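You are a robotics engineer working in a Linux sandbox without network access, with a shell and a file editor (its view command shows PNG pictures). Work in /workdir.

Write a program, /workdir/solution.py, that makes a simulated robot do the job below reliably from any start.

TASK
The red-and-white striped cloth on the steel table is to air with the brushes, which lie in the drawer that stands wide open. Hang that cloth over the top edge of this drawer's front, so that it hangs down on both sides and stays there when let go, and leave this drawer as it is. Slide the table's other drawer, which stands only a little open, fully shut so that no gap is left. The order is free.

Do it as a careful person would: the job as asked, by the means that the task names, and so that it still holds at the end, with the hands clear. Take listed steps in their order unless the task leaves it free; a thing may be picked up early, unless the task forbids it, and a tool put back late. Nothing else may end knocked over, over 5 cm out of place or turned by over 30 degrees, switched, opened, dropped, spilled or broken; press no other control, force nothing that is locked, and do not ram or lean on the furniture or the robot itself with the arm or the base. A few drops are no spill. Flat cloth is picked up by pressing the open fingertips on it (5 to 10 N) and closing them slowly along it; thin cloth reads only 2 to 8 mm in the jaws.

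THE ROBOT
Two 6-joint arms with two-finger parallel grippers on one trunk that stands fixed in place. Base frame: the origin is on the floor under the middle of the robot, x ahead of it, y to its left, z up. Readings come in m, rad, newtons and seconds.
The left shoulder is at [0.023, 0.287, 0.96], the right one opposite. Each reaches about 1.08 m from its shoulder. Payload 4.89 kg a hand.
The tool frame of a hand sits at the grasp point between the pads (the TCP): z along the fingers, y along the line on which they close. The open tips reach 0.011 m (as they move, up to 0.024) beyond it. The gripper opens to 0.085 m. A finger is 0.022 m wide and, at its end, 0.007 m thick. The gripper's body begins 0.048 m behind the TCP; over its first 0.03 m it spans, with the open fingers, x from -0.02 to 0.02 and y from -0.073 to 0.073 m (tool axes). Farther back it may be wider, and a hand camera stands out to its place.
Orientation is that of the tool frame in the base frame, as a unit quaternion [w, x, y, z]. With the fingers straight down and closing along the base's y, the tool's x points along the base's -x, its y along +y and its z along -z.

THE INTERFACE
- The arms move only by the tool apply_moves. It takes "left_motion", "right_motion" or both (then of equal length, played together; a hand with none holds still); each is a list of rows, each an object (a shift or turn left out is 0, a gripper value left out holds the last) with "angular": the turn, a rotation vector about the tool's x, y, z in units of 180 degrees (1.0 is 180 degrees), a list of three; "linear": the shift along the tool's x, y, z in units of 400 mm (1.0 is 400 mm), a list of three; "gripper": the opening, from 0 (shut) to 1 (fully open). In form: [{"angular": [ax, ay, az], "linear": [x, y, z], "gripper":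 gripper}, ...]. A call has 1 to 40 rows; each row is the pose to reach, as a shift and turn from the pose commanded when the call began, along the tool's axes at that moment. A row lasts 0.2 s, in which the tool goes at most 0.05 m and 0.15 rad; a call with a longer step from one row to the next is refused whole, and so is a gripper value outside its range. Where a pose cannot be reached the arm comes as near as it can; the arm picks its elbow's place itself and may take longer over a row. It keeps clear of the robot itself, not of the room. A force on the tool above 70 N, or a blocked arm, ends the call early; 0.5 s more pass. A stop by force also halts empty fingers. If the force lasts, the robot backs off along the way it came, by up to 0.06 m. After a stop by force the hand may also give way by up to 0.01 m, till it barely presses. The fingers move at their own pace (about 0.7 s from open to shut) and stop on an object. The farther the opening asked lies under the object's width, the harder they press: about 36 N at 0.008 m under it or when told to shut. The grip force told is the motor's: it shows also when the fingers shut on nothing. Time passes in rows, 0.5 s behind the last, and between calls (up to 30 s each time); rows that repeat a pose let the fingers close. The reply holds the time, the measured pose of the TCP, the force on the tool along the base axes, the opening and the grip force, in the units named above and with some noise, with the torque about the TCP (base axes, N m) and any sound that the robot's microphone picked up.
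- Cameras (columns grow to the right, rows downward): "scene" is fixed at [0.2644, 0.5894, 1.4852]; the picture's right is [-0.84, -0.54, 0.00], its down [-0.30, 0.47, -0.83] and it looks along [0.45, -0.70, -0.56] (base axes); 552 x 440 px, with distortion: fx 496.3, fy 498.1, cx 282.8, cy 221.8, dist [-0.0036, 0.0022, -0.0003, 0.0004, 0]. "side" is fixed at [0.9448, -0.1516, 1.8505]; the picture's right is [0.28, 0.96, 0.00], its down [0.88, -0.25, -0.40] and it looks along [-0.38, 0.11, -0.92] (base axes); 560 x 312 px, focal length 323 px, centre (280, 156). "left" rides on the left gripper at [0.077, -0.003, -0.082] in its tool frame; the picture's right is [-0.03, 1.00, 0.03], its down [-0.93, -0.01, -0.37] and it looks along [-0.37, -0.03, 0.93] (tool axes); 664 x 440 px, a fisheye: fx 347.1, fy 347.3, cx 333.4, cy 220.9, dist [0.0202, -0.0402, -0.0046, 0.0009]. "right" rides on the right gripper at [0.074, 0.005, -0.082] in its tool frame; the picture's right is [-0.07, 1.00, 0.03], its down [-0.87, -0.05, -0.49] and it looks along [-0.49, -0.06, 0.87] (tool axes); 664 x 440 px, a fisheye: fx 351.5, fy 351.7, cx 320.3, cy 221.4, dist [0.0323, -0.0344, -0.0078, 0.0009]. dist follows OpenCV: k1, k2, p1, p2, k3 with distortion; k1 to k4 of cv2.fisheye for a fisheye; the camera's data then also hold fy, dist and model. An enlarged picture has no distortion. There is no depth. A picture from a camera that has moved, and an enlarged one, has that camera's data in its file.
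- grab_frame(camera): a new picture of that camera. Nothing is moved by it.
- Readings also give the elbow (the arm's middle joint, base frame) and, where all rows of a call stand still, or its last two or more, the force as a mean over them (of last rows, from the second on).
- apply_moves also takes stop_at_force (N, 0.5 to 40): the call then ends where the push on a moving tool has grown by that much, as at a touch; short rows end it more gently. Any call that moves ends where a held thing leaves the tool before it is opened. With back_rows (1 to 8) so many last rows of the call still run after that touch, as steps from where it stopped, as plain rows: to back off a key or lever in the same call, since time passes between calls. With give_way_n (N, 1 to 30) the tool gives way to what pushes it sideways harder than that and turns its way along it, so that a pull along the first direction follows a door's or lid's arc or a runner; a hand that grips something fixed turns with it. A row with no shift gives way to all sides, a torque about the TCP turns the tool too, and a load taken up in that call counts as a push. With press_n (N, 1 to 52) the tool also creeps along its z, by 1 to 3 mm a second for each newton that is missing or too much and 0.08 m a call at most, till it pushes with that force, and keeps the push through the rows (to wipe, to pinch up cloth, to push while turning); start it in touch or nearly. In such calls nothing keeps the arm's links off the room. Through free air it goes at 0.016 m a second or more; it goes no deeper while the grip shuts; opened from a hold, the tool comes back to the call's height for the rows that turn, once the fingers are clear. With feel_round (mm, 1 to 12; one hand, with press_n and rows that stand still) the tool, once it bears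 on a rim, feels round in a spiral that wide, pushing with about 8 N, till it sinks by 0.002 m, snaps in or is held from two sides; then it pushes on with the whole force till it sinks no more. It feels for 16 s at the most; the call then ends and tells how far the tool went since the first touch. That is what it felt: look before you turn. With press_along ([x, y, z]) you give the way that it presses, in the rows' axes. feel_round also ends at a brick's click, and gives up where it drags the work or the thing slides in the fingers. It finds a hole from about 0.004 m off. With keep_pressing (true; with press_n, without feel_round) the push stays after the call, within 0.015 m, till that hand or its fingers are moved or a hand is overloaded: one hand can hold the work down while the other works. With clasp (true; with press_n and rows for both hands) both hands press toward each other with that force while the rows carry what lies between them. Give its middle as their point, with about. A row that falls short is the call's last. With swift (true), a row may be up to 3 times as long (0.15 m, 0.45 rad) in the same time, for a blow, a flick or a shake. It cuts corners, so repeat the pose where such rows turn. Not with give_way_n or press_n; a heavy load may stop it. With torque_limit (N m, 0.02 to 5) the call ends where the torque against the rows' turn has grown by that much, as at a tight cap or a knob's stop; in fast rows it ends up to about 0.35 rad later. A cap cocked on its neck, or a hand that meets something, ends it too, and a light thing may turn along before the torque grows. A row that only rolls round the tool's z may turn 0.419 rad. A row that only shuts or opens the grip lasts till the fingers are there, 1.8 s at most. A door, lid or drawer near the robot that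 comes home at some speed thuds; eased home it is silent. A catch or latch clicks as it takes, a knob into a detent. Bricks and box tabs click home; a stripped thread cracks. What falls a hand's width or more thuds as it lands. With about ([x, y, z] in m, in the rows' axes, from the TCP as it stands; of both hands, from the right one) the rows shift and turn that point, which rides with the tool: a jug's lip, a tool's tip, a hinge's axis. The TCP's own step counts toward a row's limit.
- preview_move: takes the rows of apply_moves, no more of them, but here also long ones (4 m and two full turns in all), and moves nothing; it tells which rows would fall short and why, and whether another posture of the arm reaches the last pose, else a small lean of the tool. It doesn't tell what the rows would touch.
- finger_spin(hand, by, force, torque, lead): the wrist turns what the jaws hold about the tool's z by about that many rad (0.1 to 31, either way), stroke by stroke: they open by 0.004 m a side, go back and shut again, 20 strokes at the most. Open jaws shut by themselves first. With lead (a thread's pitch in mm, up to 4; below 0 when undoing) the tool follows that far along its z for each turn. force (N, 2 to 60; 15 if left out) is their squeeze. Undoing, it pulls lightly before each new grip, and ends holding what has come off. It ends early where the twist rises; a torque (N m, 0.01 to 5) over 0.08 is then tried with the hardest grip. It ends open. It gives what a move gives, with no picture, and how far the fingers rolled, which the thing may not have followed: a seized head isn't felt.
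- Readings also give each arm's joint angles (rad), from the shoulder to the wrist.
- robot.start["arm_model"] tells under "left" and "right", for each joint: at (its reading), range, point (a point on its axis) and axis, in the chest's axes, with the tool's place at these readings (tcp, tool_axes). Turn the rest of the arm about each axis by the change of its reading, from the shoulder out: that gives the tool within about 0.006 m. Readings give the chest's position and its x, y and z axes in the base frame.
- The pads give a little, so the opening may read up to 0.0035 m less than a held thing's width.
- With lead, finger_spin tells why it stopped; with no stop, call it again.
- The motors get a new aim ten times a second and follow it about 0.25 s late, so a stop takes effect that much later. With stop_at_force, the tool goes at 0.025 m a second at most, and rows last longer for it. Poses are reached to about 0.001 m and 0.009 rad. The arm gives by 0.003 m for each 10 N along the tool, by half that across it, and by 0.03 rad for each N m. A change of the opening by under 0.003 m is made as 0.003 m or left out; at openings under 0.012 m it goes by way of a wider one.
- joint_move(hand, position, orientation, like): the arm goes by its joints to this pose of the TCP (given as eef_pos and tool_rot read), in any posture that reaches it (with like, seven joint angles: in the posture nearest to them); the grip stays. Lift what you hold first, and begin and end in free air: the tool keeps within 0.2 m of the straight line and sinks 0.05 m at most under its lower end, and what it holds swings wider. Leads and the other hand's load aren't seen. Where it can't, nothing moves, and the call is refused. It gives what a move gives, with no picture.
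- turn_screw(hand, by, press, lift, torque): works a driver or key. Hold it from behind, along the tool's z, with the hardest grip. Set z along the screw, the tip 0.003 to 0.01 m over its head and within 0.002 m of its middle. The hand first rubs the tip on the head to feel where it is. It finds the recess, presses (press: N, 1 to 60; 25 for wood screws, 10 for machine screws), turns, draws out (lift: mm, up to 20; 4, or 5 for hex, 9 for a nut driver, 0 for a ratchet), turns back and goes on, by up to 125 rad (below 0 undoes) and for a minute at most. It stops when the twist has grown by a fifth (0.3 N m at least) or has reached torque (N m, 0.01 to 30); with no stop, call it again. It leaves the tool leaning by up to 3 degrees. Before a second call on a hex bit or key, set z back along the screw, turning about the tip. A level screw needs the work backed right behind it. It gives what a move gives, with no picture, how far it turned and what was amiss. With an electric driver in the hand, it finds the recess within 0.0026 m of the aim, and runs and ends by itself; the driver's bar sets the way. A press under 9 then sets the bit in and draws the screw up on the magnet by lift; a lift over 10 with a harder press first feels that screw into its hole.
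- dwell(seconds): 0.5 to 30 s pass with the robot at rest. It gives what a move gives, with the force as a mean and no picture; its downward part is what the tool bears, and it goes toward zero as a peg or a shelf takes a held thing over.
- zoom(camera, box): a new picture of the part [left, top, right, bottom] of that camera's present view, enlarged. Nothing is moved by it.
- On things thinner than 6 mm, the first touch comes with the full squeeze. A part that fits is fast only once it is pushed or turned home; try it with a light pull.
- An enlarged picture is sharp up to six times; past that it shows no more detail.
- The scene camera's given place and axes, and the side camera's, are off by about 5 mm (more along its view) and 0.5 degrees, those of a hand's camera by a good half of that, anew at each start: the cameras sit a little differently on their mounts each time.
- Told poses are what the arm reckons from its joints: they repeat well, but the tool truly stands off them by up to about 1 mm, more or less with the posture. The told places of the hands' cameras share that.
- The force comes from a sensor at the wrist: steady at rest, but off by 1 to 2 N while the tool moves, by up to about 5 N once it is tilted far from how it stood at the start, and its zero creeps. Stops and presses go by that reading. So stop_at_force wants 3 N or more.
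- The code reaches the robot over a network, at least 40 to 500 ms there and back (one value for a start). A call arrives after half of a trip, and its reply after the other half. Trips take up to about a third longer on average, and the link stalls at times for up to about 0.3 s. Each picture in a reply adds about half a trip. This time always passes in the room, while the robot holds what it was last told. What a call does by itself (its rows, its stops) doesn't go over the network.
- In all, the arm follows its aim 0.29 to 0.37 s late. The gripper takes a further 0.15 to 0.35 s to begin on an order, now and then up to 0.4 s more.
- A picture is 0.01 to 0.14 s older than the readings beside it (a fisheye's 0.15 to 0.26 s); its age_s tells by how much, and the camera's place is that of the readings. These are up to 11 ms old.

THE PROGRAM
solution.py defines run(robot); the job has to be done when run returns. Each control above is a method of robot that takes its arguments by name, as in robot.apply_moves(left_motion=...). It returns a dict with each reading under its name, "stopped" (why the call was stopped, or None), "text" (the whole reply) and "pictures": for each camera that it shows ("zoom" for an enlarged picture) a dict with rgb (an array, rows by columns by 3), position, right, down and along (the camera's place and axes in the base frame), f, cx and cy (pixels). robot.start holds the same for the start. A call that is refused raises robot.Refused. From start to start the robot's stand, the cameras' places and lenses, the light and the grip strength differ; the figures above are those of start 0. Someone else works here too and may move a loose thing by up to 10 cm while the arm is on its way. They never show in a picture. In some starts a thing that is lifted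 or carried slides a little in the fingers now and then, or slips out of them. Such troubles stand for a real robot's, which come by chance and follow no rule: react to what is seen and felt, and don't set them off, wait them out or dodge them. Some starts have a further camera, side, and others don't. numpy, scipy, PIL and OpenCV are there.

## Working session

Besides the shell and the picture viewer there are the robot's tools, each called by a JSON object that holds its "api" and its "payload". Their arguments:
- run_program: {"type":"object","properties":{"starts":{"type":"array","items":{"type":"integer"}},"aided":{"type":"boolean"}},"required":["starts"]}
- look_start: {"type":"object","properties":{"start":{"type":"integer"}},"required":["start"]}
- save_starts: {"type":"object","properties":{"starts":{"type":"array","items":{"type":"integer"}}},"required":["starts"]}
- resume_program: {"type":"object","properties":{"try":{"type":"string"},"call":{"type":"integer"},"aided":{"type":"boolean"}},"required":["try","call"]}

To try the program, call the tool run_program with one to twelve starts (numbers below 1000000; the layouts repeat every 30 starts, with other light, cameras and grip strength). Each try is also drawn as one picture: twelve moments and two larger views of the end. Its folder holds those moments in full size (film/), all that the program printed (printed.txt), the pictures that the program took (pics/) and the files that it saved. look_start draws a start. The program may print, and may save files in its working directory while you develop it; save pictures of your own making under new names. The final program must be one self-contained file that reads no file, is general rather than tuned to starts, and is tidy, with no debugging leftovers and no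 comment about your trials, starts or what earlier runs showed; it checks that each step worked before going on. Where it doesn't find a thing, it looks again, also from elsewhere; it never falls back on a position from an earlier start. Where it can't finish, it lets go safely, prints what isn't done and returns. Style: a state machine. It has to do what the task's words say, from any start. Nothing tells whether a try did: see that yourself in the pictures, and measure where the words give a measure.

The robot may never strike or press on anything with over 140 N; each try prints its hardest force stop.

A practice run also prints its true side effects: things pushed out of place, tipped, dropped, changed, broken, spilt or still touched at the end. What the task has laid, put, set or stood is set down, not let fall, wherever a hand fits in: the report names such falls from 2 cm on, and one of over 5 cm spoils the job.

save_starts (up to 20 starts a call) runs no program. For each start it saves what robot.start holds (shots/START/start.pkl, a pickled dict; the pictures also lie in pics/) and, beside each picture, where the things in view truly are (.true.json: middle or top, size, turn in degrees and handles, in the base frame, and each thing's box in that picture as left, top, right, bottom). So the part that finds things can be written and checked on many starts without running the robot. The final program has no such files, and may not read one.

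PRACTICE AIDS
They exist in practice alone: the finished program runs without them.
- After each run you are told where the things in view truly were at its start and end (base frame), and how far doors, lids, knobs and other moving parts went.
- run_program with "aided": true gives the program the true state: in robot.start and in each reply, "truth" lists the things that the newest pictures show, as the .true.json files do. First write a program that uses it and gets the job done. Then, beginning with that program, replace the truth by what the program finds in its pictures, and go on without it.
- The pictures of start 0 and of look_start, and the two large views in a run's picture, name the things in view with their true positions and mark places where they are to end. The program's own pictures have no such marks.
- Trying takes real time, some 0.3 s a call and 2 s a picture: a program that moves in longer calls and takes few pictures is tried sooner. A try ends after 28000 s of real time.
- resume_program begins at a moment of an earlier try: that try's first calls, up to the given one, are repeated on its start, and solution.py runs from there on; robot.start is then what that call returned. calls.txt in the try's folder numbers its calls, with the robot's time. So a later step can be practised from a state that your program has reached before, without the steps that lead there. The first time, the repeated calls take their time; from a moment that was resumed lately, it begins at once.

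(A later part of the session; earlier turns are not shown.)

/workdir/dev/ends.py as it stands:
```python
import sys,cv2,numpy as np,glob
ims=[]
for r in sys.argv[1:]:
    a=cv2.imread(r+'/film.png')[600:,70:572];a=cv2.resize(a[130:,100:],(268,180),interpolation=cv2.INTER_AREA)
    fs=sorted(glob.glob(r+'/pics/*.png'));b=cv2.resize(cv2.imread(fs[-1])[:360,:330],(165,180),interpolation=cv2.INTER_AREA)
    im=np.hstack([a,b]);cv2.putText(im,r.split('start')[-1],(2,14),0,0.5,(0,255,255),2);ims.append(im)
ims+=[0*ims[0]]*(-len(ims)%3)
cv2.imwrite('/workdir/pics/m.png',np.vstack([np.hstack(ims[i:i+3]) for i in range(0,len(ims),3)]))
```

View /workdir/pics/ends021.png

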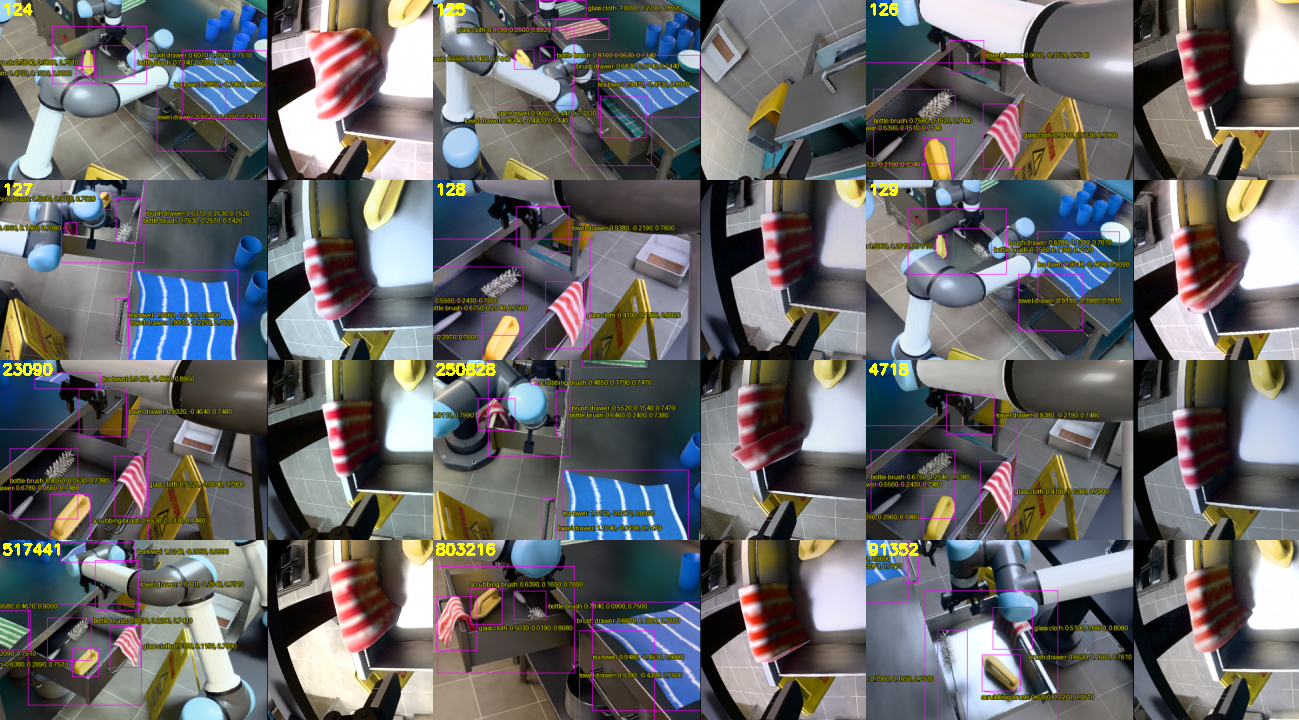

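{"api": "run_program", "payload": {"starts": [125,2000,2001,2002,2003,2004,2005,2006,2007,2008,2009,2010]}}

```text
start 125: the program ran to its end; ended at 117 s after 46 calls; force stops 0; side effects: none; picture: runs/026_start125/film.png
truly, at the start (base frame, m): towel drawer middle [0.834, -0.442, 0.744], slid to 0.1 (shut 0.0, open 0.336); glass cloth middle [0.979, 0.05, 0.892], its own corners [[0.859, 0.137, 0.891], [0.859, 0.131, 0.893], [1.114, 0.084, 0.893], [1.116, 0.086, 0.891]], 56% lying open; brush drawer middle [0.683, 0.074, 0.744], slid to 0.2968 (shut 0.0, open 0.336); scrubbing brush middle [0.656, 0.14, 0.744], turned -95.0 degrees
truly, at the end (base frame, m): towel drawer middle [0.934, -0.45, 0.744], slid to 0.0 (shut 0.0, open 0.336); glass cloth middle [0.53, 0.015, 0.791], its own corners [[0.479, 0.069, 0.747], [0.478, 0.054, 0.728], [0.564, 0.1, 0.742], [0.557, 0.055, 0.712]], 23% lying open; brush drawer middle [0.683, 0.074, 0.744], slid to 0.2968 (shut 0.0, open 0.336); scrubbing brush middle [0.656, 0.14, 0.744], turned -95.0 degrees; bottle brush middle [0.81, 0.063, 0.734], turned -95.0 degrees; tea towel middle [0.943, -0.473, 0.891], its own corners [[0.786, -0.303, 0.891], [0.775, -0.608, 0.891], [1.082, -0.63, 0.891], [1.093, -0.325, 0.891]], 100% lying open; glass cloth middle [1.009, 0.279, 0.892], its own corners [[0.878, 0.348, 0.891], [0.879, 0.342, 0.893], [1.138, 0.33, 0.893], [1.14, 0.333, 0.891]], 56% lying open
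truly, parts that move: towel drawer slides from 0 (shut) to 336 (open) mm: 100 at the start, 0 to 100 on the way, 0 at the end; brush drawer slides from 0 (shut) to 336 (open) mm: 296.8 at the start, 296.8 to 296.8 on the way, 296.8 at the end
state: find_table
state: survey
state: shut_drawer
state: find_cloth
state: approach
state: pinch
state: lift
state: drape
state: release
state: check_hang
state: withdraw
done

start 2000: the program ran to its end; ended at 101 s after 47 calls; force stops 0; side effects: none; picture: runs/026_start2000/film.png
truly, at the start (base frame, m): towel drawer middle [0.832, -0.453, 0.747], slid to 0.1 (shut 0.0, open 0.336); glass cloth middle [0.986, 0.036, 0.896], its own corners [[0.867, 0.126, 0.895], [0.867, 0.119, 0.897], [1.121, 0.068, 0.897], [1.123, 0.07, 0.895]], 56% lying open; brush drawer middle [0.657, 0.069, 0.747], slid to 0.33 (shut 0.0, open 0.336); scrubbing brush middle [0.627, 0.123, 0.747], turned -134.0 degrees
truly, at the end (base frame, m): towel drawer middle [0.932, -0.463, 0.747], slid to -0.0 (shut 0.0, open 0.336); glass cloth middle [0.503, 0.007, 0.802], its own corners [[0.451, 0.044, 0.755], [0.449, 0.04, 0.719], [0.526, 0.025, 0.779], [0.529, 0.022, 0.717]], 26% lying open; brush drawer middle [0.657, 0.069, 0.747], slid to 0.33 (shut 0.0, open 0.336); scrubbing brush middle [0.627, 0.123, 0.747], turned -134.0 degrees; bottle brush middle [0.784, 0.059, 0.738], turned -106.0 degrees; tea towel middle [0.94, -0.486, 0.895], its own corners [[0.787, -0.313, 0.895], [0.771, -0.618, 0.895], [1.077, -0.646, 0.895], [1.093, -0.341, 0.895]], 100% lying open
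truly, parts that move: towel drawer slides from 0 (shut) to 336 (open) mm: 100 at the start, -0 to 100 on the way, -0 at the end; brush drawer slides from 0 (shut) to 336 (open) mm: 330 at the start, 330 to 330 on the way, 330 at the end
state: find_table
state: survey
state: shut_drawer
state: find_cloth
state: approach
state: pinch
state: lift
state: drape
state: release
state: check_hang
state: withdraw
done

start 2001: the program ran to its end; ended at 116 s after 47 calls; force stops 0; side effects: none; picture: runs/026_start2001/film.png
truly, at the start (base frame, m): towel drawer middle [0.895, -0.295, 0.756], slid to 0.1 (shut 0.0, open 0.336); glass cloth middle [0.963, 0.214, 0.905], its own corners [[0.83, 0.281, 0.904], [0.831, 0.275, 0.906], [1.091, 0.268, 0.906], [1.093, 0.27, 0.904]], 56% lying open; brush drawer middle [0.633, 0.189, 0.756], slid to 0.33 (shut 0.0, open 0.336); scrubbing brush middle [0.582, 0.246, 0.756], turned -125.0 degrees
truly, at the end (base frame, m): towel drawer middle [0.995, -0.288, 0.756], slid to -0.0 (shut 0.0, open 0.336); glass cloth middle [0.489, 0.091, 0.804], its own corners [[0.429, 0.145, 0.762], [0.419, 0.14, 0.745], [0.511, 0.162, 0.745], [0.513, 0.114, 0.726]], 24% lying open; brush drawer middle [0.633, 0.189, 0.756], slid to 0.33 (shut 0.0, open 0.336); scrubbing brush middle [0.582, 0.246, 0.756], turned -125.0 degrees; bottle brush middle [0.752, 0.201, 0.746], turned -99.0 degrees; tea towel middle [1.007, -0.309, 0.904], its own corners [[0.826, -0.165, 0.904], [0.863, -0.468, 0.904], [1.17, -0.443, 0.904], [1.133, -0.14, 0.904]], 100% lying open
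truly, parts that move: towel drawer slides from 0 (shut) to 336 (open) mm: 100 at the start, -0 to 100 on the way, -0 at the end; brush drawer slides from 0 (shut) to 336 (open) mm: 330 at the start, 330 to 330 on the way, 330 at the end
state: find_table
state: survey
state: shut_drawer
state: find_cloth
state: approach
state: pinch
state: lift
state: drape
state: release
state: check_hang
state: withdraw
done

start 2002: the program ran to its end; ended at 111 s after 47 calls; force stops 0; side effects: none; picture: runs/026_start2002/film.png
truly, at the start (base frame, m): towel drawer middle [0.967, -0.097, 0.748], slid to 0.1 (shut 0.0, open 0.336); glass cloth middle [0.723, 0.354, 0.897], its own corners [[0.576, 0.331, 0.896], [0.58, 0.326, 0.898], [0.795, 0.473, 0.898], [0.795, 0.476, 0.896]], 56% lying open; brush drawer middle [0.47, 0.14, 0.748], slid to 0.33 (shut 0.0, open 0.336); glass cloth middle [0.583, 0.537, 0.897], its own corners [[0.441, 0.494, 0.896], [0.446, 0.49, 0.898], [0.638, 0.665, 0.898], [0.637, 0.668, 0.896]], 56% lying open; scrubbing brush middle [0.417, 0.162, 0.748], turned -55.0 degrees; bottle brush middle [0.574, 0.219, 0.738], turned -54.0 degrees
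truly, at the end (base frame, m): towel drawer middle [1.044, -0.033, 0.748], slid to -0.0 (shut 0.0, open 0.336); glass cloth middle [0.412, -0.022, 0.79], its own corners [[0.329, -0.01, 0.751], [0.324, -0.009, 0.76], [0.4, 0.034, 0.716], [0.396, 0.038, 0.717]], 18% lying open; brush drawer middle [0.47, 0.14, 0.748], slid to 0.33 (shut 0.0, open 0.336); scrubbing brush middle [0.417, 0.162, 0.748], turned -55.0 degrees; bottle brush middle [0.574, 0.219, 0.738], turned -54.0 degrees; tea towel middle [1.066, -0.043, 0.896], its own corners [[0.835, -0.033, 0.896], [1.043, -0.257, 0.896], [1.276, -0.056, 0.896], [1.068, 0.168, 0.896]], 100% lying open
truly, parts that move: towel drawer slides from 0 (shut) to 336 (open) mm: 100 at the start, -0 to 100 on the way, -0 at the end; brush drawer slides from 0 (shut) to 336 (open) mm: 330 at the start, 330 to 330 on the way, 330 at the end
state: find_table
state: survey
state: shut_drawer
state: find_cloth
state: approach
state: pinch
state: lift
state: drape
state: release
state: check_hang
state: withdraw
done

start 2003: the program ran to its end; ended at 112 s after 47 calls; force stops 0; side effects: none; picture: runs/026_start2003/film.png
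truly, at the start (base frame, m): towel drawer middle [0.821, -0.329, 0.751], slid to 0.1 (shut 0.0, open 0.336); glass cloth middle [0.912, 0.175, 0.9], its own corners [[0.783, 0.249, 0.899], [0.783, 0.243, 0.901], [1.043, 0.223, 0.901], [1.044, 0.226, 0.899]], 56% lying open; brush drawer middle [0.581, 0.166, 0.751], slid to 0.33 (shut 0.0, open 0.336); scrubbing brush middle [0.554, 0.235, 0.751], turned -62.0 degrees; bottle brush middle [0.703, 0.167, 0.741], turned -83.0 degrees
truly, at the end (base frame, m): towel drawer middle [0.921, -0.327, 0.751], slid to 0.0 (shut 0.0, open 0.336); glass cloth middle [0.436, 0.09, 0.795], its own corners [[0.381, 0.15, 0.754], [0.375, 0.146, 0.752], [0.46, 0.155, 0.734], [0.462, 0.146, 0.721]], 19% lying open; brush drawer middle [0.581, 0.166, 0.751], slid to 0.33 (shut 0.0, open 0.336); bottle brush middle [0.703, 0.167, 0.741], turned -83.0 degrees; scrubbing brush middle [0.554, 0.235, 0.751], turned -62.0 degrees; tea towel middle [0.933, -0.349, 0.899], its own corners [[0.758, -0.197, 0.899], [0.781, -0.501, 0.899], [1.089, -0.49, 0.899], [1.066, -0.186, 0.899]], 100% lying open
truly, parts that move: towel drawer slides from 0 (shut) to 336 (open) mm: 100 at the start, -0 to 100 on the way, 0 at the end; brush drawer slides from 0 (shut) to 336 (open) mm: 330 at the start, 330 to 330 on the way, 330 at the end
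state: find_table
state: survey
state: shut_drawer
state: find_cloth
state: approach
state: pinch
state: lift
state: drape
state: release
state: check_hang
state: withdraw
done

start 2004: the program ran to its end; ended at 119 s after 47 calls; force stops 0; side effects: none; picture: runs/026_start2004/film.png
truly, at the start (base frame, m): towel drawer middle [0.848, -0.359, 0.762], slid to 0.1 (shut 0.0, open 0.336); glass cloth middle [0.99, 0.134, 0.91], its own corners [[0.87, 0.22, 0.91], [0.87, 0.214, 0.911], [1.125, 0.168, 0.911], [1.127, 0.17, 0.91]], 56% lying open; brush drawer middle [0.661, 0.158, 0.762], slid to 0.33 (shut 0.0, open 0.336); scrubbing brush middle [0.643, 0.224, 0.762], turned -143.0 degrees; bottle brush middle [0.792, 0.151, 0.752], turned -96.0 degrees
truly, at the end (base frame, m): towel drawer middle [0.948, -0.367, 0.762], slid to -0.0 (shut 0.0, open 0.336); glass cloth middle [0.506, 0.081, 0.804], its own corners [[0.459, 0.149, 0.764], [0.451, 0.147, 0.769], [0.536, 0.133, 0.732], [0.534, 0.136, 0.732]], 19% lying open; brush drawer middle [0.661, 0.158, 0.762], slid to 0.33 (shut 0.0, open 0.336); scrubbing brush middle [0.643, 0.224, 0.762], turned -143.0 degrees; bottle brush middle [0.792, 0.151, 0.752], turned -96.0 degrees; tea towel middle [0.957, -0.39, 0.91], its own corners [[0.8, -0.221, 0.91], [0.791, -0.526, 0.91], [1.098, -0.546, 0.91], [1.107, -0.241, 0.91]], 100% lying open
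truly, parts that move: towel drawer slides from 0 (shut) to 336 (open) mm: 100 at the start, -0 to 100 on the way, -0 at the end; brush drawer slides from 0 (shut) to 336 (open) mm: 330 at the start, 330 to 330 on the way, 330 at the end
state: find_table
state: survey
state: shut_drawer
state: find_cloth
state: approach
state: pinch
state: lift
state: drape
state: release
state: check_hang
state: withdraw
done

start 2005: the program ran to its end; ended at 120 s after 47 calls; force stops 0; side effects: none; picture: runs/026_start2005/film.png
truly, at the start (base frame, m): towel drawer middle [0.912, -0.297, 0.747], slid to 0.1 (shut 0.0, open 0.336); glass cloth middle [0.971, 0.212, 0.896], its own corners [[0.838, 0.278, 0.895], [0.839, 0.272, 0.897], [1.099, 0.268, 0.897], [1.1, 0.271, 0.895]], 56% lying open; brush drawer middle [0.642, 0.183, 0.747], slid to 0.33 (shut 0.0, open 0.336); scrubbing brush middle [0.6, 0.237, 0.747], turned -68.0 degrees
truly, at the end (base frame, m): towel drawer middle [1.011, -0.289, 0.747], slid to -0.0 (shut 0.0, open 0.336); glass cloth middle [0.501, 0.09, 0.79], its own corners [[0.441, 0.149, 0.75], [0.436, 0.151, 0.759], [0.522, 0.143, 0.715], [0.521, 0.149, 0.716]], 18% lying open; brush drawer middle [0.642, 0.183, 0.747], slid to 0.33 (shut 0.0, open 0.336); scrubbing brush middle [0.6, 0.237, 0.747], turned -68.0 degrees; bottle brush middle [0.774, 0.197, 0.738], turned -86.0 degrees; tea towel middle [1.024, -0.309, 0.895], its own corners [[0.841, -0.169, 0.895], [0.882, -0.471, 0.895], [1.189, -0.441, 0.895], [1.147, -0.138, 0.895]], 100% lying open
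truly, parts that move: towel drawer slides from 0 (shut) to 336 (open) mm: 100 at the start, -0 to 100 on the way, -0 at the end; brush drawer slides from 0 (shut) to 336 (open) mm: 330 at the start, 330 to 330 on the way, 330 at the end
state: find_table
state: survey
state: shut_drawer
state: find_cloth
state: approach
state: pinch
state: lift
state: drape
state: release
state: check_hang
state: withdraw
done

start 2006: the program ran to its end; ended at 100 s after 47 calls; force stops 0; side effects: none; picture: runs/026_start2006/film.png
truly, at the start (base frame, m): towel drawer middle [0.839, -0.42, 0.752], slid to 0.1 (shut 0.0, open 0.336); glass cloth middle [0.989, 0.07, 0.9], its own corners [[0.87, 0.159, 0.9], [0.869, 0.152, 0.901], [1.125, 0.102, 0.901], [1.127, 0.105, 0.9]], 56% lying open; scrubbing brush middle [0.677, 0.162, 0.752], turned -96.0 degrees; brush drawer middle [0.703, 0.096, 0.752], slid to 0.2863 (shut 0.0, open 0.336)
truly, at the end (base frame, m): towel drawer middle [0.939, -0.43, 0.752], slid to -0.0 (shut 0.0, open 0.336); glass cloth middle [0.551, 0.029, 0.801], its own corners [[0.496, 0.066, 0.762], [0.489, 0.062, 0.728], [0.582, 0.139, 0.765], [0.573, 0.036, 0.72]], 27% lying open; brush drawer middle [0.703, 0.096, 0.752], slid to 0.2863 (shut 0.0, open 0.336); scrubbing brush middle [0.677, 0.162, 0.752], turned -96.0 degrees; bottle brush middle [0.83, 0.083, 0.742], turned -96.0 degrees; tea towel middle [0.948, -0.453, 0.9], its own corners [[0.793, -0.281, 0.9], [0.779, -0.586, 0.9], [1.086, -0.611, 0.9], [1.099, -0.307, 0.9]], 100% lying open; glass cloth middle [1.021, 0.298, 0.9], its own corners [[0.891, 0.369, 0.9], [0.892, 0.363, 0.901], [1.151, 0.349, 0.901], [1.153, 0.352, 0.9]], 56% lying open
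truly, parts that move: towel drawer slides from 0 (shut) to 336 (open) mm: 100 at the start, -0 to 100 on the way, -0 at the end; brush drawer slides from 0 (shut) to 336 (open) mm: 286.3 at the start, 286.3 to 286.3 on the way, 286.3 at the end
state: find_table
state: survey
state: shut_drawer
state: find_cloth
state: approach
state: pinch
state: lift
state: drape
state: release
state: check_hang
state: withdraw
done

start 2007: the program ran to its end; ended at 112 s after 47 calls; force stops 0; side effects: none; picture: runs/026_start2007/film.png
truly, at the start (base frame, m): towel drawer middle [0.863, -0.348, 0.753], slid to 0.1 (shut 0.0, open 0.336); glass cloth middle [0.991, 0.148, 0.901], its own corners [[0.868, 0.231, 0.9], [0.868, 0.225, 0.902], [1.125, 0.186, 0.902], [1.127, 0.189, 0.9]], 56% lying open; brush drawer middle [0.661, 0.164, 0.753], slid to 0.33 (shut 0.0, open 0.336); scrubbing brush middle [0.633, 0.234, 0.753], turned -58.0 degrees; tea towel middle [0.973, -0.376, 0.9], its own corners [[0.81, -0.211, 0.9], [0.81, -0.517, 0.9], [1.118, -0.528, 0.9], [1.118, -0.223, 0.9]], 100% lying open
truly, at the end (base frame, m): towel drawer middle [0.963, -0.354, 0.753], slid to -0.0 (shut 0.0, open 0.336); glass cloth middle [0.511, 0.1, 0.808], its own corners [[0.458, 0.139, 0.764], [0.454, 0.13, 0.728], [0.533, 0.116, 0.787], [0.539, 0.123, 0.722]], 24% lying open; brush drawer middle [0.661, 0.164, 0.753], slid to 0.33 (shut 0.0, open 0.336); scrubbing brush middle [0.633, 0.234, 0.753], turned -58.0 degrees; bottle brush middle [0.786, 0.165, 0.743], turned -94.0 degrees; tea towel middle [0.973, -0.376, 0.9], its own corners [[0.81, -0.211, 0.9], [0.81, -0.517, 0.9], [1.118, -0.528, 0.9], [1.118, -0.223, 0.9]], 100% lying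 open
truly, parts that move: towel drawer slides from 0 (shut) to 336 (open) mm: 100 at the start, -0 to 100 on the way, -0 at the end; brush drawer slides from 0 (shut) to 336 (open) mm: 330 at the start, 330 to 330 on the way, 330 at the end
state: find_table
state: survey
state: shut_drawer
state: find_cloth
state: approach
state: pinch
state: lift
state: drape
state: release
state: check_hang
state: withdraw
done

start 2008: the program ran to its end; ended at 118 s after 47 calls; force stops 0; side effects: none; picture: runs/026_start2008/film.png
truly, at the start (base frame, m): towel drawer middle [0.837, -0.346, 0.755], slid to 0.1 (shut 0.0, open 0.336); glass cloth middle [0.96, 0.152, 0.903], its own corners [[0.836, 0.233, 0.902], [0.836, 0.227, 0.904], [1.094, 0.191, 0.904], [1.096, 0.194, 0.902]], 56% lying open; brush drawer middle [0.63, 0.164, 0.755], slid to 0.33 (shut 0.0, open 0.336); scrubbing brush middle [0.614, 0.222, 0.755], turned -142.0 degrees; bottle brush middle [0.757, 0.158, 0.745], turned -93.0 degrees
truly, at the end (base frame, m): towel drawer middle [0.937, -0.35, 0.755], slid to -0.0 (shut 0.0, open 0.336); glass cloth middle [0.478, 0.085, 0.797], its own corners [[0.424, 0.153, 0.757], [0.421, 0.151, 0.763], [0.505, 0.138, 0.724], [0.504, 0.142, 0.724]], 19% lying open; brush drawer middle [0.63, 0.164, 0.755], slid to 0.33 (shut 0.0, open 0.336); scrubbing brush middle [0.614, 0.222, 0.755], turned -142.0 degrees; bottle brush middle [0.757, 0.158, 0.745], turned -93.0 degrees; tea towel middle [0.947, -0.373, 0.902], its own corners [[0.783, -0.21, 0.902], [0.786, -0.515, 0.902], [1.094, -0.524, 0.902], [1.091, -0.218, 0.902]], 100% lying open
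truly, parts that move: towel drawer slides from 0 (shut) to 336 (open) mm: 100 at the start, -0 to 100 on the way, -0 at the end; brush drawer slides from 0 (shut) to 336 (open) mm: 330 at the start, 330 to 330 on the way, 330 at the end
state: find_table
state: survey
state: shut_drawer
state: find_cloth
state: approach
state: pinch
state: lift
state: drape
state: release
state: check_hang
state: withdraw
done

start 2009: the program ran to its end; ended at 106 s after 47 calls; force stops 0; side effects: none; picture: runs/026_start2009/film.png
truly, at the start (base frame, m): towel drawer middle [0.818, -0.328, 0.76], slid to 0.1 (shut 0.0, open 0.336); glass cloth middle [0.934, 0.171, 0.909], its own corners [[0.809, 0.251, 0.908], [0.809, 0.245, 0.91], [1.067, 0.213, 0.91], [1.069, 0.215, 0.908]], 56% lying open; tea towel middle [0.928, -0.353, 0.908], its own corners [[0.762, -0.193, 0.908], [0.769, -0.498, 0.908], [1.077, -0.502, 0.908], [1.07, -0.197, 0.908]], 100% lying open; brush drawer middle [0.603, 0.179, 0.76], slid to 0.33 (shut 0.0, open 0.336); scrubbing brush middle [0.564, 0.248, 0.76], turned -79.0 degrees; bottle brush middle [0.726, 0.174, 0.751], turned -88.0 degrees; spare towel middle [0.884, -0.33, 0.72], its own corners [[0.793, -0.481, 0.719], [0.802, -0.48, 0.721], [0.809, -0.18, 0.721], [0.809, -0.18, 0.719]], 54% lying open
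truly, at the end (base frame, m): towel drawer middle [0.918, -0.331, 0.76], slid to -0.0 (shut 0.0, open 0.336); glass cloth middle [0.453, 0.095, 0.802], its own corners [[0.398, 0.161, 0.763], [0.395, 0.16, 0.768], [0.481, 0.149, 0.731], [0.48, 0.152, 0.73]], 18% lying open; brush drawer middle [0.603, 0.179, 0.76], slid to 0.33 (shut 0.0, open 0.336); bottle brush middle [0.726, 0.174, 0.751], turned -88.0 degrees; scrubbing brush middle [0.564, 0.248, 0.76], turned -79.0 degrees; tea towel middle [0.928, -0.353, 0.908], its own corners [[0.762, -0.193, 0.908], [0.769, -0.498, 0.908], [1.077, -0.502, 0.908], [1.07, -0.197, 0.908]], 100% lying open
truly, parts that move: towel drawer slides from 0 (shut) to 336 (open) mm: 100 at the start, -0 to 100 on the way, -0 at the end; brush drawer slides from 0 (shut) to 336 (open) mm: 330 at the start, 330 to 330 on the way, 330 at the end
state: find_table
state: survey
state: shut_drawer
state: find_cloth
state: approach
state: pinch
state: lift
state: drape
state: release
state: check_hang
state: withdraw
done

start 2010: the program ran to its end; ended at 120 s after 47 calls; force stops 0; side effects: none; picture: runs/026_start2010/film.png
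truly, at the start (base frame, m): towel drawer middle [0.873, -0.381, 0.75], slid to 0.1 (shut 0.0, open 0.336); glass cloth middle [0.982, 0.12, 0.898], its own corners [[0.856, 0.198, 0.897], [0.856, 0.192, 0.899], [1.114, 0.163, 0.899], [1.116, 0.166, 0.897]], 56% lying open; brush drawer middle [0.651, 0.123, 0.75], slid to 0.33 (shut 0.0, open 0.336); scrubbing brush middle [0.625, 0.195, 0.75], turned -38.0 degrees; bottle brush middle [0.77, 0.125, 0.74], turned -90.0 degrees
truly, at the end (base frame, m): towel drawer middle [0.973, -0.382, 0.75], slid to 0.0 (shut 0.0, open 0.336); glass cloth middle [0.505, 0.032, 0.799], its own corners [[0.455, 0.077, 0.765], [0.443, 0.077, 0.738], [0.529, 0.121, 0.741], [0.526, 0.039, 0.716]], 22% lying open; brush drawer middle [0.651, 0.123, 0.75], slid to 0.33 (shut 0.0, open 0.336); bottle brush middle [0.77, 0.125, 0.74], turned -90.0 degrees; scrubbing brush middle [0.625, 0.195, 0.75], turned -38.0 degrees; tea towel middle [0.984, -0.404, 0.897], its own corners [[0.815, -0.246, 0.897], [0.827, -0.552, 0.897], [1.135, -0.551, 0.897], [1.123, -0.246, 0.897]], 100% lying open
truly, parts that move: towel drawer slides from 0 (shut) to 336 (open) mm: 100 at the start, -0 to 100 on the way, 0 at the end; brush drawer slides from 0 (shut) to 336 (open) mm: 330 at the start, 330 to 330 on the way, 330 at the end
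state: find_table
state: survey
state: shut_drawer
state: find_cloth
state: approach
state: pinch
state: lift
state: drape
state: release
state: check_hang
state: withdraw
done
```

```bash
cd /workdir && python dev/ends.py runs/026_* && cp pics/m.png pics/ends026.png
```

```text
(no output)
```

View /workdir/pics/ends026.png

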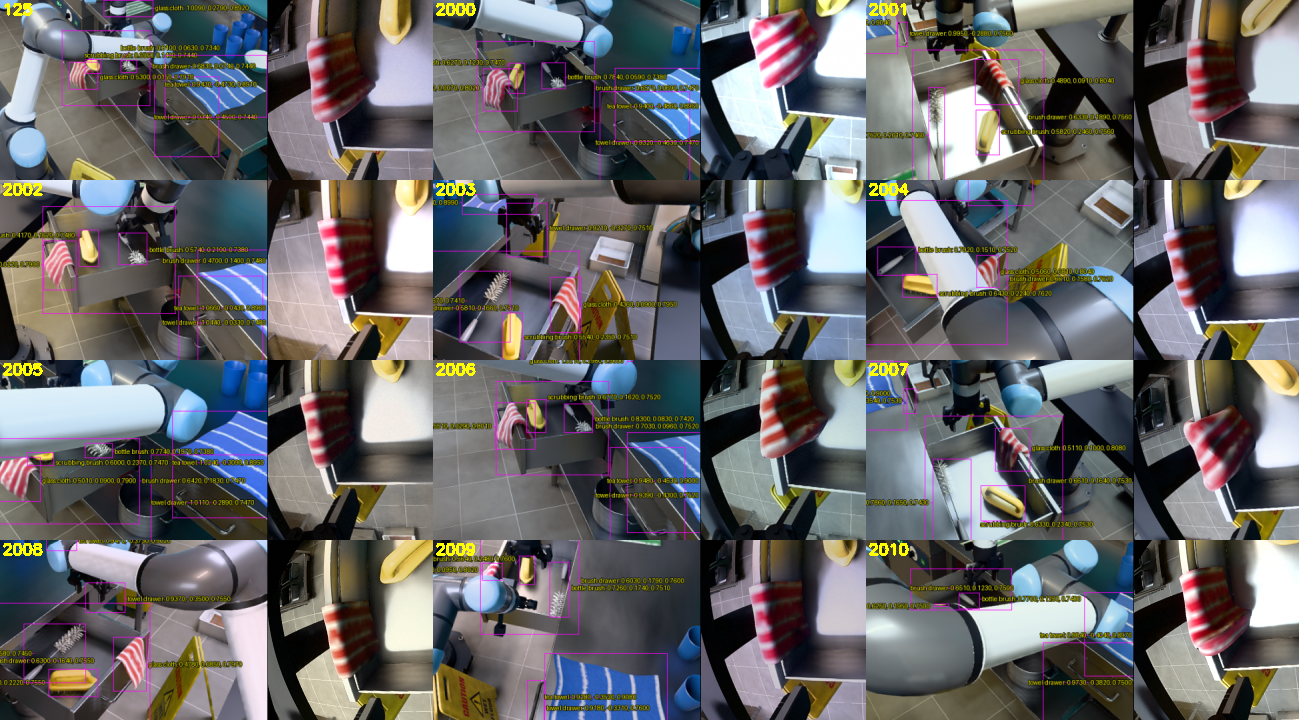

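{"api": "run_program", "payload": {"starts": [2011,2012,2013,2014,2015,2016,2017,2018,2019,2020,2021,2022]}}

```text
start 2011: the program ran to its end; ended at 114 s after 47 calls; force stops 0; side effects: none; picture: runs/027_start2011/film.png
truly, at the start (base frame, m): towel drawer middle [0.912, -0.273, 0.756], slid to 0.1 (shut 0.0, open 0.336); glass cloth middle [0.968, 0.237, 0.904], its own corners [[0.835, 0.302, 0.903], [0.836, 0.295, 0.905], [1.096, 0.294, 0.905], [1.097, 0.296, 0.903]], 56% lying open; scrubbing brush middle [0.627, 0.268, 0.756], turned -85.0 degrees; brush drawer middle [0.665, 0.208, 0.756], slid to 0.3047 (shut 0.0, open 0.336); bottle brush middle [0.792, 0.219, 0.746], turned -85.0 degrees
truly, at the end (base frame, m): towel drawer middle [1.011, -0.264, 0.756], slid to -0.0 (shut 0.0, open 0.336); glass cloth middle [0.517, 0.121, 0.799], its own corners [[0.463, 0.182, 0.737], [0.458, 0.18, 0.741], [0.545, 0.178, 0.748], [0.542, 0.181, 0.747]], 18% lying open; brush drawer middle [0.665, 0.208, 0.756], slid to 0.3047 (shut 0.0, open 0.336); scrubbing brush middle [0.627, 0.268, 0.756], turned -85.0 degrees; bottle brush middle [0.792, 0.219, 0.746], turned -85.0 degrees; tea towel middle [1.024, -0.285, 0.903], its own corners [[0.84, -0.145, 0.903], [0.883, -0.447, 0.903], [1.189, -0.415, 0.903], [1.147, -0.113, 0.903]], 100% lying open
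truly, parts that move: towel drawer slides from 0 (shut) to 336 (open) mm: 100 at the start, -0 to 100 on the way, -0 at the end; brush drawer slides from 0 (shut) to 336 (open) mm: 304.7 at the start, 304.7 to 304.7 on the way, 304.7 at the end
state: find_table
state: survey
state: shut_drawer
state: find_cloth
state: approach
state: pinch
state: lift
state: drape
state: release
state: check_hang
state: withdraw
done

start 2012: the program ran to its end; ended at 110 s after 47 calls; force stops 0; side effects: none; picture: runs/027_start2012/film.png
truly, at the start (base frame, m): towel drawer middle [0.854, -0.35, 0.754], slid to 0.1 (shut 0.0, open 0.336); glass cloth middle [0.993, 0.144, 0.902], its own corners [[0.871, 0.229, 0.902], [0.871, 0.223, 0.903], [1.127, 0.179, 0.903], [1.129, 0.182, 0.902]], 56% lying open; tea towel middle [0.963, -0.38, 0.902], its own corners [[0.804, -0.212, 0.902], [0.797, -0.517, 0.902], [1.104, -0.535, 0.902], [1.111, -0.23, 0.902]], 100% lying open
truly, at the end (base frame, m): towel drawer middle [0.953, -0.357, 0.754], slid to -0.0 (shut 0.0, open 0.336); glass cloth middle [0.508, 0.092, 0.796], its own corners [[0.458, 0.161, 0.756], [0.454, 0.159, 0.761], [0.538, 0.145, 0.724], [0.536, 0.148, 0.723]], 18% lying open; brush drawer middle [0.663, 0.166, 0.754], slid to 0.33 (shut 0.0, open 0.336); scrubbing brush middle [0.635, 0.227, 0.754], turned -70.0 degrees; bottle brush middle [0.79, 0.165, 0.744], turned -100.0 degrees; tea towel middle [0.963, -0.38, 0.902], its own corners [[0.804, -0.212, 0.902], [0.797, -0.517, 0.902], [1.104, -0.535, 0.902], [1.111, -0.23, 0.902]], 100% lying open
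truly, parts that move: towel drawer slides from 0 (shut) to 336 (open) mm: 100 at the start, -0 to 100 on the way, -0 at the end; brush drawer slides from 0 (shut) to 336 (open) mm: 330 at the start, 330 to 330 on the way, 330 at the end
state: find_table
state: survey
state: shut_drawer
state: find_cloth
state: approach
state: pinch
state: lift
state: drape
state: release
state: check_hang
state: withdraw
done

start 2013: the program ran to its end; ended at 113 s after 47 calls; force stops 0; side effects: none; picture: runs/027_start2013/film.png
truly, at the start (base frame, m): towel drawer middle [0.778, -0.395, 0.753], slid to 0.1 (shut 0.0, open 0.336); glass cloth middle [0.923, 0.097, 0.901], its own corners [[0.802, 0.184, 0.901], [0.802, 0.177, 0.902], [1.058, 0.13, 0.902], [1.06, 0.133, 0.901]], 56% lying open; brush drawer middle [0.593, 0.123, 0.753], slid to 0.33 (shut 0.0, open 0.336); scrubbing brush middle [0.572, 0.198, 0.753], turned -53.0 degrees
truly, at the end (base frame, m): towel drawer middle [0.878, -0.404, 0.753], slid to -0.0 (shut 0.0, open 0.336); glass cloth middle [0.439, 0.05, 0.8], its own corners [[0.378, 0.078, 0.765], [0.383, 0.096, 0.745], [0.471, 0.148, 0.741], [0.464, 0.068, 0.721]], 26% lying open; brush drawer middle [0.593, 0.123, 0.753], slid to 0.33 (shut 0.0, open 0.336); bottle brush middle [0.716, 0.109, 0.743], turned -90.0 degrees; scrubbing brush middle [0.572, 0.198, 0.753], turned -53.0 degrees; tea towel middle [0.887, -0.427, 0.901], its own corners [[0.73, -0.257, 0.901], [0.72, -0.562, 0.901], [1.027, -0.584, 0.901], [1.037, -0.279, 0.901]], 100% lying open
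truly, parts that move: towel drawer slides from 0 (shut) to 336 (open) mm: 100 at the start, -0 to 100 on the way, -0 at the end; brush drawer slides from 0 (shut) to 336 (open) mm: 330 at the start, 330 to 330 on the way, 330 at the end
state: find_table
state: survey
state: shut_drawer
state: find_cloth
state: approach
state: pinch
state: lift
state: drape
state: release
state: check_hang
state: withdraw
done

start 2014: the program ran to its end; ended at 114 s after 46 calls; force stops 0; side effects: none; picture: runs/027_start2014/film.png
truly, at the start (base frame, m): towel drawer middle [0.872, -0.232, 0.751], slid to 0.1 (shut 0.0, open 0.336); glass cloth middle [0.936, 0.276, 0.899], its own corners [[0.803, 0.343, 0.899], [0.804, 0.337, 0.9], [1.064, 0.331, 0.9], [1.066, 0.334, 0.899]], 56% lying open; brush drawer middle [0.607, 0.25, 0.751], slid to 0.33 (shut 0.0, open 0.336); scrubbing brush middle [0.584, 0.308, 0.751], turned -120.0 degrees
truly, at the end (base frame, m): towel drawer middle [0.972, -0.225, 0.751], slid to -0.0 (shut 0.0, open 0.336); glass cloth middle [0.467, 0.159, 0.797], its own corners [[0.405, 0.196, 0.757], [0.39, 0.19, 0.738], [0.486, 0.254, 0.754], [0.487, 0.195, 0.72]], 23% lying open; brush drawer middle [0.607, 0.25, 0.751], slid to 0.33 (shut 0.0, open 0.336); scrubbing brush middle [0.584, 0.308, 0.751], turned -120.0 degrees; bottle brush middle [0.734, 0.259, 0.741], turned -86.0 degrees; tea towel middle [0.985, -0.246, 0.898], its own corners [[0.803, -0.103, 0.899], [0.841, -0.406, 0.899], [1.148, -0.379, 0.899], [1.109, -0.076, 0.899]], 100% lying open
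truly, parts that move: towel drawer slides from 0 (shut) to 336 (open) mm: 100 at the start, -0 to 100 on the way, -0 at the end; brush drawer slides from 0 (shut) to 336 (open) mm: 330 at the start, 330 to 330 on the way, 330 at the end
state: find_table
state: survey
state: shut_drawer
state: find_cloth
state: approach
state: pinch
state: lift
state: drape
state: release
state: check_hang
state: withdraw
done

start 2015: the program ran to its end; ended at 100 s after 47 calls; force stops 0; side effects: none; picture: runs/027_start2015/film.png
truly, at the start (base frame, m): towel drawer middle [0.834, -0.442, 0.762], slid to 0.1 (shut 0.0, open 0.336); glass cloth middle [0.979, 0.05, 0.911], its own corners [[0.859, 0.137, 0.91], [0.859, 0.131, 0.912], [1.114, 0.084, 0.912], [1.116, 0.086, 0.91]], 56% lying open; scrubbing brush middle [0.614, 0.144, 0.762], turned -142.0 degrees; brush drawer middle [0.649, 0.077, 0.762], slid to 0.33 (shut 0.0, open 0.336); bottle brush middle [0.77, 0.075, 0.753], turned -103.0 degrees
truly, at the end (base frame, m): towel drawer middle [0.934, -0.45, 0.762], slid to -0.0 (shut 0.0, open 0.336); glass cloth middle [0.496, 0.013, 0.81], its own corners [[0.434, 0.049, 0.771], [0.424, 0.05, 0.751], [0.531, 0.107, 0.765], [0.523, 0.047, 0.732]], 24% lying open; brush drawer middle [0.649, 0.077, 0.762], slid to 0.33 (shut 0.0, open 0.336); scrubbing brush middle [0.614, 0.144, 0.762], turned -142.0 degrees; bottle brush middle [0.77, 0.075, 0.753], turned -103.0 degrees; tea towel middle [0.943, -0.473, 0.91], its own corners [[0.786, -0.303, 0.91], [0.775, -0.608, 0.91], [1.082, -0.63, 0.91], [1.093, -0.325, 0.91]], 100% lying open
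truly, parts that move: towel drawer slides from 0 (shut) to 336 (open) mm: 100 at the start, -0 to 100 on the way, -0 at the end; brush drawer slides from 0 (shut) to 336 (open) mm: 330 at the start, 330 to 330 on the way, 330 at the end
state: find_table
state: survey
state: shut_drawer
state: find_cloth
state: approach
state: pinch
state: lift
state: drape
state: release
state: check_hang
state: withdraw
done

start 2016: the program ran to its end; ended at 100 s after 47 calls; force stops 0; side effects: none; picture: runs/027_start2016/film.png
truly, at the start (base frame, m): towel drawer middle [0.865, -0.351, 0.759], slid to 0.1 (shut 0.0, open 0.336); glass cloth middle [0.97, 0.151, 0.907], its own corners [[0.843, 0.228, 0.906], [0.844, 0.222, 0.908], [1.102, 0.195, 0.908], [1.104, 0.198, 0.906]], 56% lying open; brush drawer middle [0.649, 0.151, 0.759], slid to 0.3206 (shut 0.0, open 0.336); scrubbing brush middle [0.617, 0.215, 0.759], turned -91.0 degrees
truly, at the end (base frame, m): towel drawer middle [0.965, -0.352, 0.759], slid to 0.0 (shut 0.0, open 0.336); glass cloth middle [0.52, 0.078, 0.813], its own corners [[0.522, 0.031, 0.814], [0.443, 0.11, 0.765], [0.529, 0.064, 0.784], [0.522, 0.049, 0.728]], 24% lying open; brush drawer middle [0.649, 0.151, 0.759], slid to 0.3206 (shut 0.0, open 0.336); scrubbing brush middle [0.617, 0.215, 0.759], turned -91.0 degrees; bottle brush middle [0.776, 0.15, 0.749], turned -91.0 degrees; tea towel middle [0.976, -0.373, 0.906], its own corners [[0.806, -0.217, 0.906], [0.82, -0.522, 0.906], [1.127, -0.519, 0.906], [1.114, -0.214, 0.906]], 100% lying open
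truly, parts that move: towel drawer slides from 0 (shut) to 336 (open) mm: 100 at the start, -0 to 100 on the way, 0 at the end; brush drawer slides from 0 (shut) to 336 (open) mm: 320.6 at the start, 320.6 to 320.6 on the way, 320.6 at the end
state: find_table
state: survey
state: shut_drawer
state: find_cloth
state: approach
state: pinch
state: lift
state: drape
state: release
state: check_hang
state: withdraw
done

start 2017: the program ran to its end; ended at 109 s after 47 calls; force stops 0; side effects: none; picture: runs/027_start2017/film.png
truly, at the start (base frame, m): towel drawer middle [0.893, -0.232, 0.76], slid to 0.1 (shut 0.0, open 0.336); glass cloth middle [0.961, 0.277, 0.909], its own corners [[0.829, 0.344, 0.908], [0.83, 0.338, 0.91], [1.089, 0.331, 0.91], [1.091, 0.333, 0.908]], 56% lying open
truly, at the end (base frame, m): towel drawer middle [0.993, -0.225, 0.76], slid to 0.0 (shut 0.0, open 0.336); glass cloth middle [0.511, 0.174, 0.804], its own corners [[0.454, 0.232, 0.742], [0.451, 0.229, 0.741], [0.543, 0.239, 0.765], [0.542, 0.234, 0.753]], 20% lying open; brush drawer middle [0.659, 0.254, 0.76], slid to 0.3019 (shut 0.0, open 0.336); scrubbing brush middle [0.623, 0.315, 0.76], turned -86.0 degrees; bottle brush middle [0.787, 0.263, 0.751], turned -86.0 degrees; tea towel middle [1.006, -0.246, 0.908], its own corners [[0.825, -0.102, 0.908], [0.861, -0.405, 0.908], [1.168, -0.38, 0.908], [1.132, -0.077, 0.908]], 100% lying open
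truly, parts that move: towel drawer slides from 0 (shut) to 336 (open) mm: 100 at the start, -0 to 100 on the way, 0 at the end; brush drawer slides from 0 (shut) to 336 (open) mm: 301.9 at the start, 301.9 to 301.9 on the way, 301.9 at the end
state: find_table
state: survey
state: shut_drawer
state: find_cloth
state: approach
state: pinch
state: lift
state: drape
state: release
state: check_hang
state: withdraw
done

start 2018: the program ran to its end; ended at 135 s after 63 calls; force stops 0; side effects: glass cloth on the floor; picture: runs/027_start2018/film.png
truly, at the start (base frame, m): towel drawer middle [0.838, -0.23, 0.758], slid to 0.1 (shut 0.0, open 0.336); glass cloth middle [0.884, 0.281, 0.906], its own corners [[0.749, 0.343, 0.906], [0.751, 0.337, 0.907], [1.011, 0.34, 0.907], [1.012, 0.343, 0.906]], 56% lying open; brush drawer middle [0.556, 0.243, 0.758], slid to 0.33 (shut 0.0, open 0.336); scrubbing brush middle [0.509, 0.296, 0.758], turned -67.0 degrees; bottle brush middle [0.675, 0.254, 0.748], turned -93.0 degrees; tea towel middle [0.951, -0.239, 0.905], its own corners [[0.764, -0.103, 0.906], [0.813, -0.405, 0.906], [1.119, -0.366, 0.906], [1.07, -0.065, 0.906]], 100% lying open
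truly, at the end (base frame, m): towel drawer middle [0.938, -0.219, 0.758], slid to -0.0 (shut 0.0, open 0.336); glass cloth middle [0.451, -0.025, 0.018], its own corners [[0.459, 0.076, 0.008], [0.352, 0.059, 0.006], [0.551, -0.03, 0.006], [0.5, -0.053, 0.006]], 35% lying open; brush drawer middle [0.556, 0.243, 0.758], slid to 0.33 (shut 0.0, open 0.336); tea towel middle [0.951, -0.239, 0.905], its own corners [[0.764, -0.103, 0.906], [0.813, -0.405, 0.906], [1.119, -0.366, 0.906], [1.07, -0.065, 0.906]], 100% lying open; bottle brush middle [0.675, 0.254, 0.748], turned -93.0 degrees; scrubbing brush middle [0.509, 0.296, 0.758], turned -67.0 degrees
truly, parts that move: towel drawer slides from 0 (shut) to 336 (open) mm: 100 at the start, -0 to 100 on the way, -0 at the end; brush drawer slides from 0 (shut) to 336 (open) mm: 330 at the start, 330 to 330 on the way, 330 at the end
state: find_table
state: survey
state: shut_drawer
state: find_cloth
state: approach
state: pinch
state: lift
state: drape
state: release
state: check_hang
state: find_cloth
stopped: the cloth is neither on the table nor in the drawer
state: withdraw
not done: the cloth is not hung

start 2019: the program ran to its end; ended at 106 s after 47 calls; force stops 0; side effects: none; picture: runs/027_start2019/film.png
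truly, at the start (base frame, m): towel drawer middle [0.815, -0.388, 0.755], slid to 0.1 (shut 0.0, open 0.336); glass cloth middle [0.958, 0.105, 0.904], its own corners [[0.838, 0.191, 0.903], [0.837, 0.185, 0.905], [1.093, 0.139, 0.905], [1.095, 0.141, 0.903]], 56% lying open; scrubbing brush middle [0.613, 0.195, 0.755], turned -95.0 degrees; brush drawer middle [0.64, 0.129, 0.755], slid to 0.3184 (shut 0.0, open 0.336)
truly, at the end (base frame, m): towel drawer middle [0.915, -0.396, 0.755], slid to 0.0 (shut 0.0, open 0.336); glass cloth middle [0.487, 0.072, 0.803], its own corners [[0.44, 0.125, 0.758], [0.427, 0.112, 0.742], [0.519, 0.154, 0.749], [0.514, 0.111, 0.723]], 23% lying open; brush drawer middle [0.64, 0.129, 0.755], slid to 0.3184 (shut 0.0, open 0.336); scrubbing brush middle [0.613, 0.195, 0.755], turned -95.0 degrees; bottle brush middle [0.767, 0.118, 0.746], turned -95.0 degrees; tea towel middle [0.924, -0.419, 0.903], its own corners [[0.767, -0.25, 0.903], [0.757, -0.555, 0.903], [1.064, -0.576, 0.903], [1.074, -0.271, 0.903]], 100% lying open
truly, parts that move: towel drawer slides from 0 (shut) to 336 (open) mm: 100 at the start, -0 to 100 on the way, 0 at the end; brush drawer slides from 0 (shut) to 336 (open) mm: 318.4 at the start, 318.4 to 318.4 on the way, 318.4 at the end
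state: find_table
state: survey
state: shut_drawer
state: find_cloth
state: approach
state: pinch
state: lift
state: drape
state: release
state: check_hang
state: withdraw
done

start 2020: the program ran to its end; ended at 107 s after 46 calls; force stops 0; side effects: none; picture: runs/027_start2020/film.png
truly, at the start (base frame, m): towel drawer middle [0.868, -0.37, 0.759], slid to 0.1 (shut 0.0, open 0.336); glass cloth middle [0.969, 0.133, 0.908], its own corners [[0.841, 0.209, 0.907], [0.841, 0.203, 0.909], [1.1, 0.178, 0.909], [1.102, 0.181, 0.907]], 56% lying open; scrubbing brush middle [0.596, 0.193, 0.759], turned -82.0 degrees; brush drawer middle [0.638, 0.13, 0.759], slid to 0.33 (shut 0.0, open 0.336); tea towel middle [0.979, -0.391, 0.907], its own corners [[0.808, -0.236, 0.907], [0.825, -0.541, 0.907], [1.133, -0.536, 0.907], [1.116, -0.231, 0.907]], 100% lying open; bottle brush middle [0.763, 0.134, 0.749], turned -99.0 degrees
truly, at the end (base frame, m): towel drawer middle [0.968, -0.37, 0.759], slid to 0.0 (shut 0.0, open 0.336); glass cloth middle [0.492, 0.056, 0.806], its own corners [[0.431, 0.104, 0.764], [0.431, 0.09, 0.746], [0.518, 0.141, 0.756], [0.514, 0.103, 0.728]], 22% lying open; brush drawer middle [0.638, 0.13, 0.759], slid to 0.33 (shut 0.0, open 0.336); scrubbing brush middle [0.596, 0.193, 0.759], turned -82.0 degrees; bottle brush middle [0.763, 0.134, 0.749], turned -99.0 degrees; tea towel middle [0.979, -0.391, 0.907], its own corners [[0.808, -0.236, 0.907], [0.825, -0.541, 0.907], [1.133, -0.536, 0.907], [1.116, -0.231, 0.907]], 100% lying open
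truly, parts that move: towel drawer slides from 0 (shut) to 336 (open) mm: 100 at the start, -0 to 100 on the way, 0 at the end; brush drawer slides from 0 (shut) to 336 (open) mm: 330 at the start, 330 to 330 on the way, 330 at the end
state: find_table
state: survey
state: shut_drawer
state: find_cloth
state: approach
state: pinch
state: lift
state: drape
state: release
state: check_hang
state: withdraw
done

start 2021: the program ran to its end; ended at 100 s after 47 calls; force stops 0; side effects: none; picture: runs/027_start2021/film.png
truly, at the start (base frame, m): towel drawer middle [0.849, -0.402, 0.744], slid to 0.1 (shut 0.0, open 0.336); glass cloth middle [0.979, 0.094, 0.893], its own corners [[0.857, 0.177, 0.892], [0.857, 0.171, 0.894], [1.114, 0.131, 0.894], [1.115, 0.134, 0.892]], 56% lying open
truly, at the end (base frame, m): towel drawer middle [0.949, -0.408, 0.744], slid to -0.0 (shut 0.0, open 0.336); glass cloth middle [0.532, 0.051, 0.796], its own corners [[0.48, 0.09, 0.738], [0.473, 0.078, 0.713], [0.577, 0.141, 0.768], [0.556, 0.045, 0.737]], 26% lying open; brush drawer middle [0.685, 0.109, 0.744], slid to 0.2938 (shut 0.0, open 0.336); scrubbing brush middle [0.657, 0.174, 0.744], turned -93.0 degrees; bottle brush middle [0.813, 0.101, 0.735], turned -93.0 degrees; tea towel middle [0.959, -0.43, 0.892], its own corners [[0.797, -0.265, 0.892], [0.795, -0.57, 0.892], [1.103, -0.583, 0.892], [1.105, -0.278, 0.892]], 100% lying open
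truly, parts that move: towel drawer slides from 0 (shut) to 336 (open) mm: 100 at the start, -0 to 100 on the way, -0 at the end; brush drawer slides from 0 (shut) to 336 (open) mm: 293.8 at the start, 293.8 to 293.8 on the way, 293.8 at the end
state: find_table
state: survey
state: shut_drawer
state: find_cloth
state: approach
state: pinch
state: lift
state: drape
state: release
state: check_hang
state: withdraw
done

start 2022: the program ran to its end; ended at 105 s after 47 calls; force stops 0; side effects: none; picture: runs/027_start2022/film.png
truly, at the start (base frame, m): towel drawer middle [0.848, -0.356, 0.748], slid to 0.1 (shut 0.0, open 0.336); glass cloth middle [0.987, 0.138, 0.896], its own corners [[0.866, 0.223, 0.896], [0.866, 0.217, 0.897], [1.122, 0.173, 0.897], [1.124, 0.175, 0.896]], 56% lying open; tea towel middle [0.958, -0.386, 0.896], its own corners [[0.799, -0.218, 0.896], [0.792, -0.524, 0.896], [1.099, -0.542, 0.896], [1.106, -0.237, 0.896]], 100% lying open; brush drawer middle [0.657, 0.16, 0.748], slid to 0.33 (shut 0.0, open 0.336); scrubbing brush middle [0.624, 0.231, 0.748], turned -90.0 degrees
truly, at the end (base frame, m): towel drawer middle [0.948, -0.364, 0.748], slid to -0.0 (shut 0.0, open 0.336); glass cloth middle [0.503, 0.089, 0.79], its own corners [[0.453, 0.157, 0.75], [0.449, 0.156, 0.756], [0.533, 0.14, 0.717], [0.532, 0.144, 0.717]], 18% lying open; brush drawer middle [0.657, 0.16, 0.748], slid to 0.33 (shut 0.0, open 0.336); bottle brush middle [0.779, 0.151, 0.738], turned -93.0 degrees; scrubbing brush middle [0.624, 0.231, 0.748], turned -90.0 degrees; tea towel middle [0.958, -0.386, 0.896], its own corners [[0.799, -0.218, 0.896], [0.792, -0.524, 0.896], [1.099, -0.542, 0.896], [1.106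, -0.237, 0.896]], 100% lying open
truly, parts that move: towel drawer slides from 0 (shut) to 336 (open) mm: 100 at the start, -0 to 100 on the way, -0 at the end; brush drawer slides from 0 (shut) to 336 (open) mm: 330 at the start, 330 to 330 on the way, 330 at the end
state: find_table
state: survey
state: shut_drawer
state: find_cloth
state: approach
state: pinch
state: lift
state: drape
state: release
state: check_hang
state: withdraw
done
```

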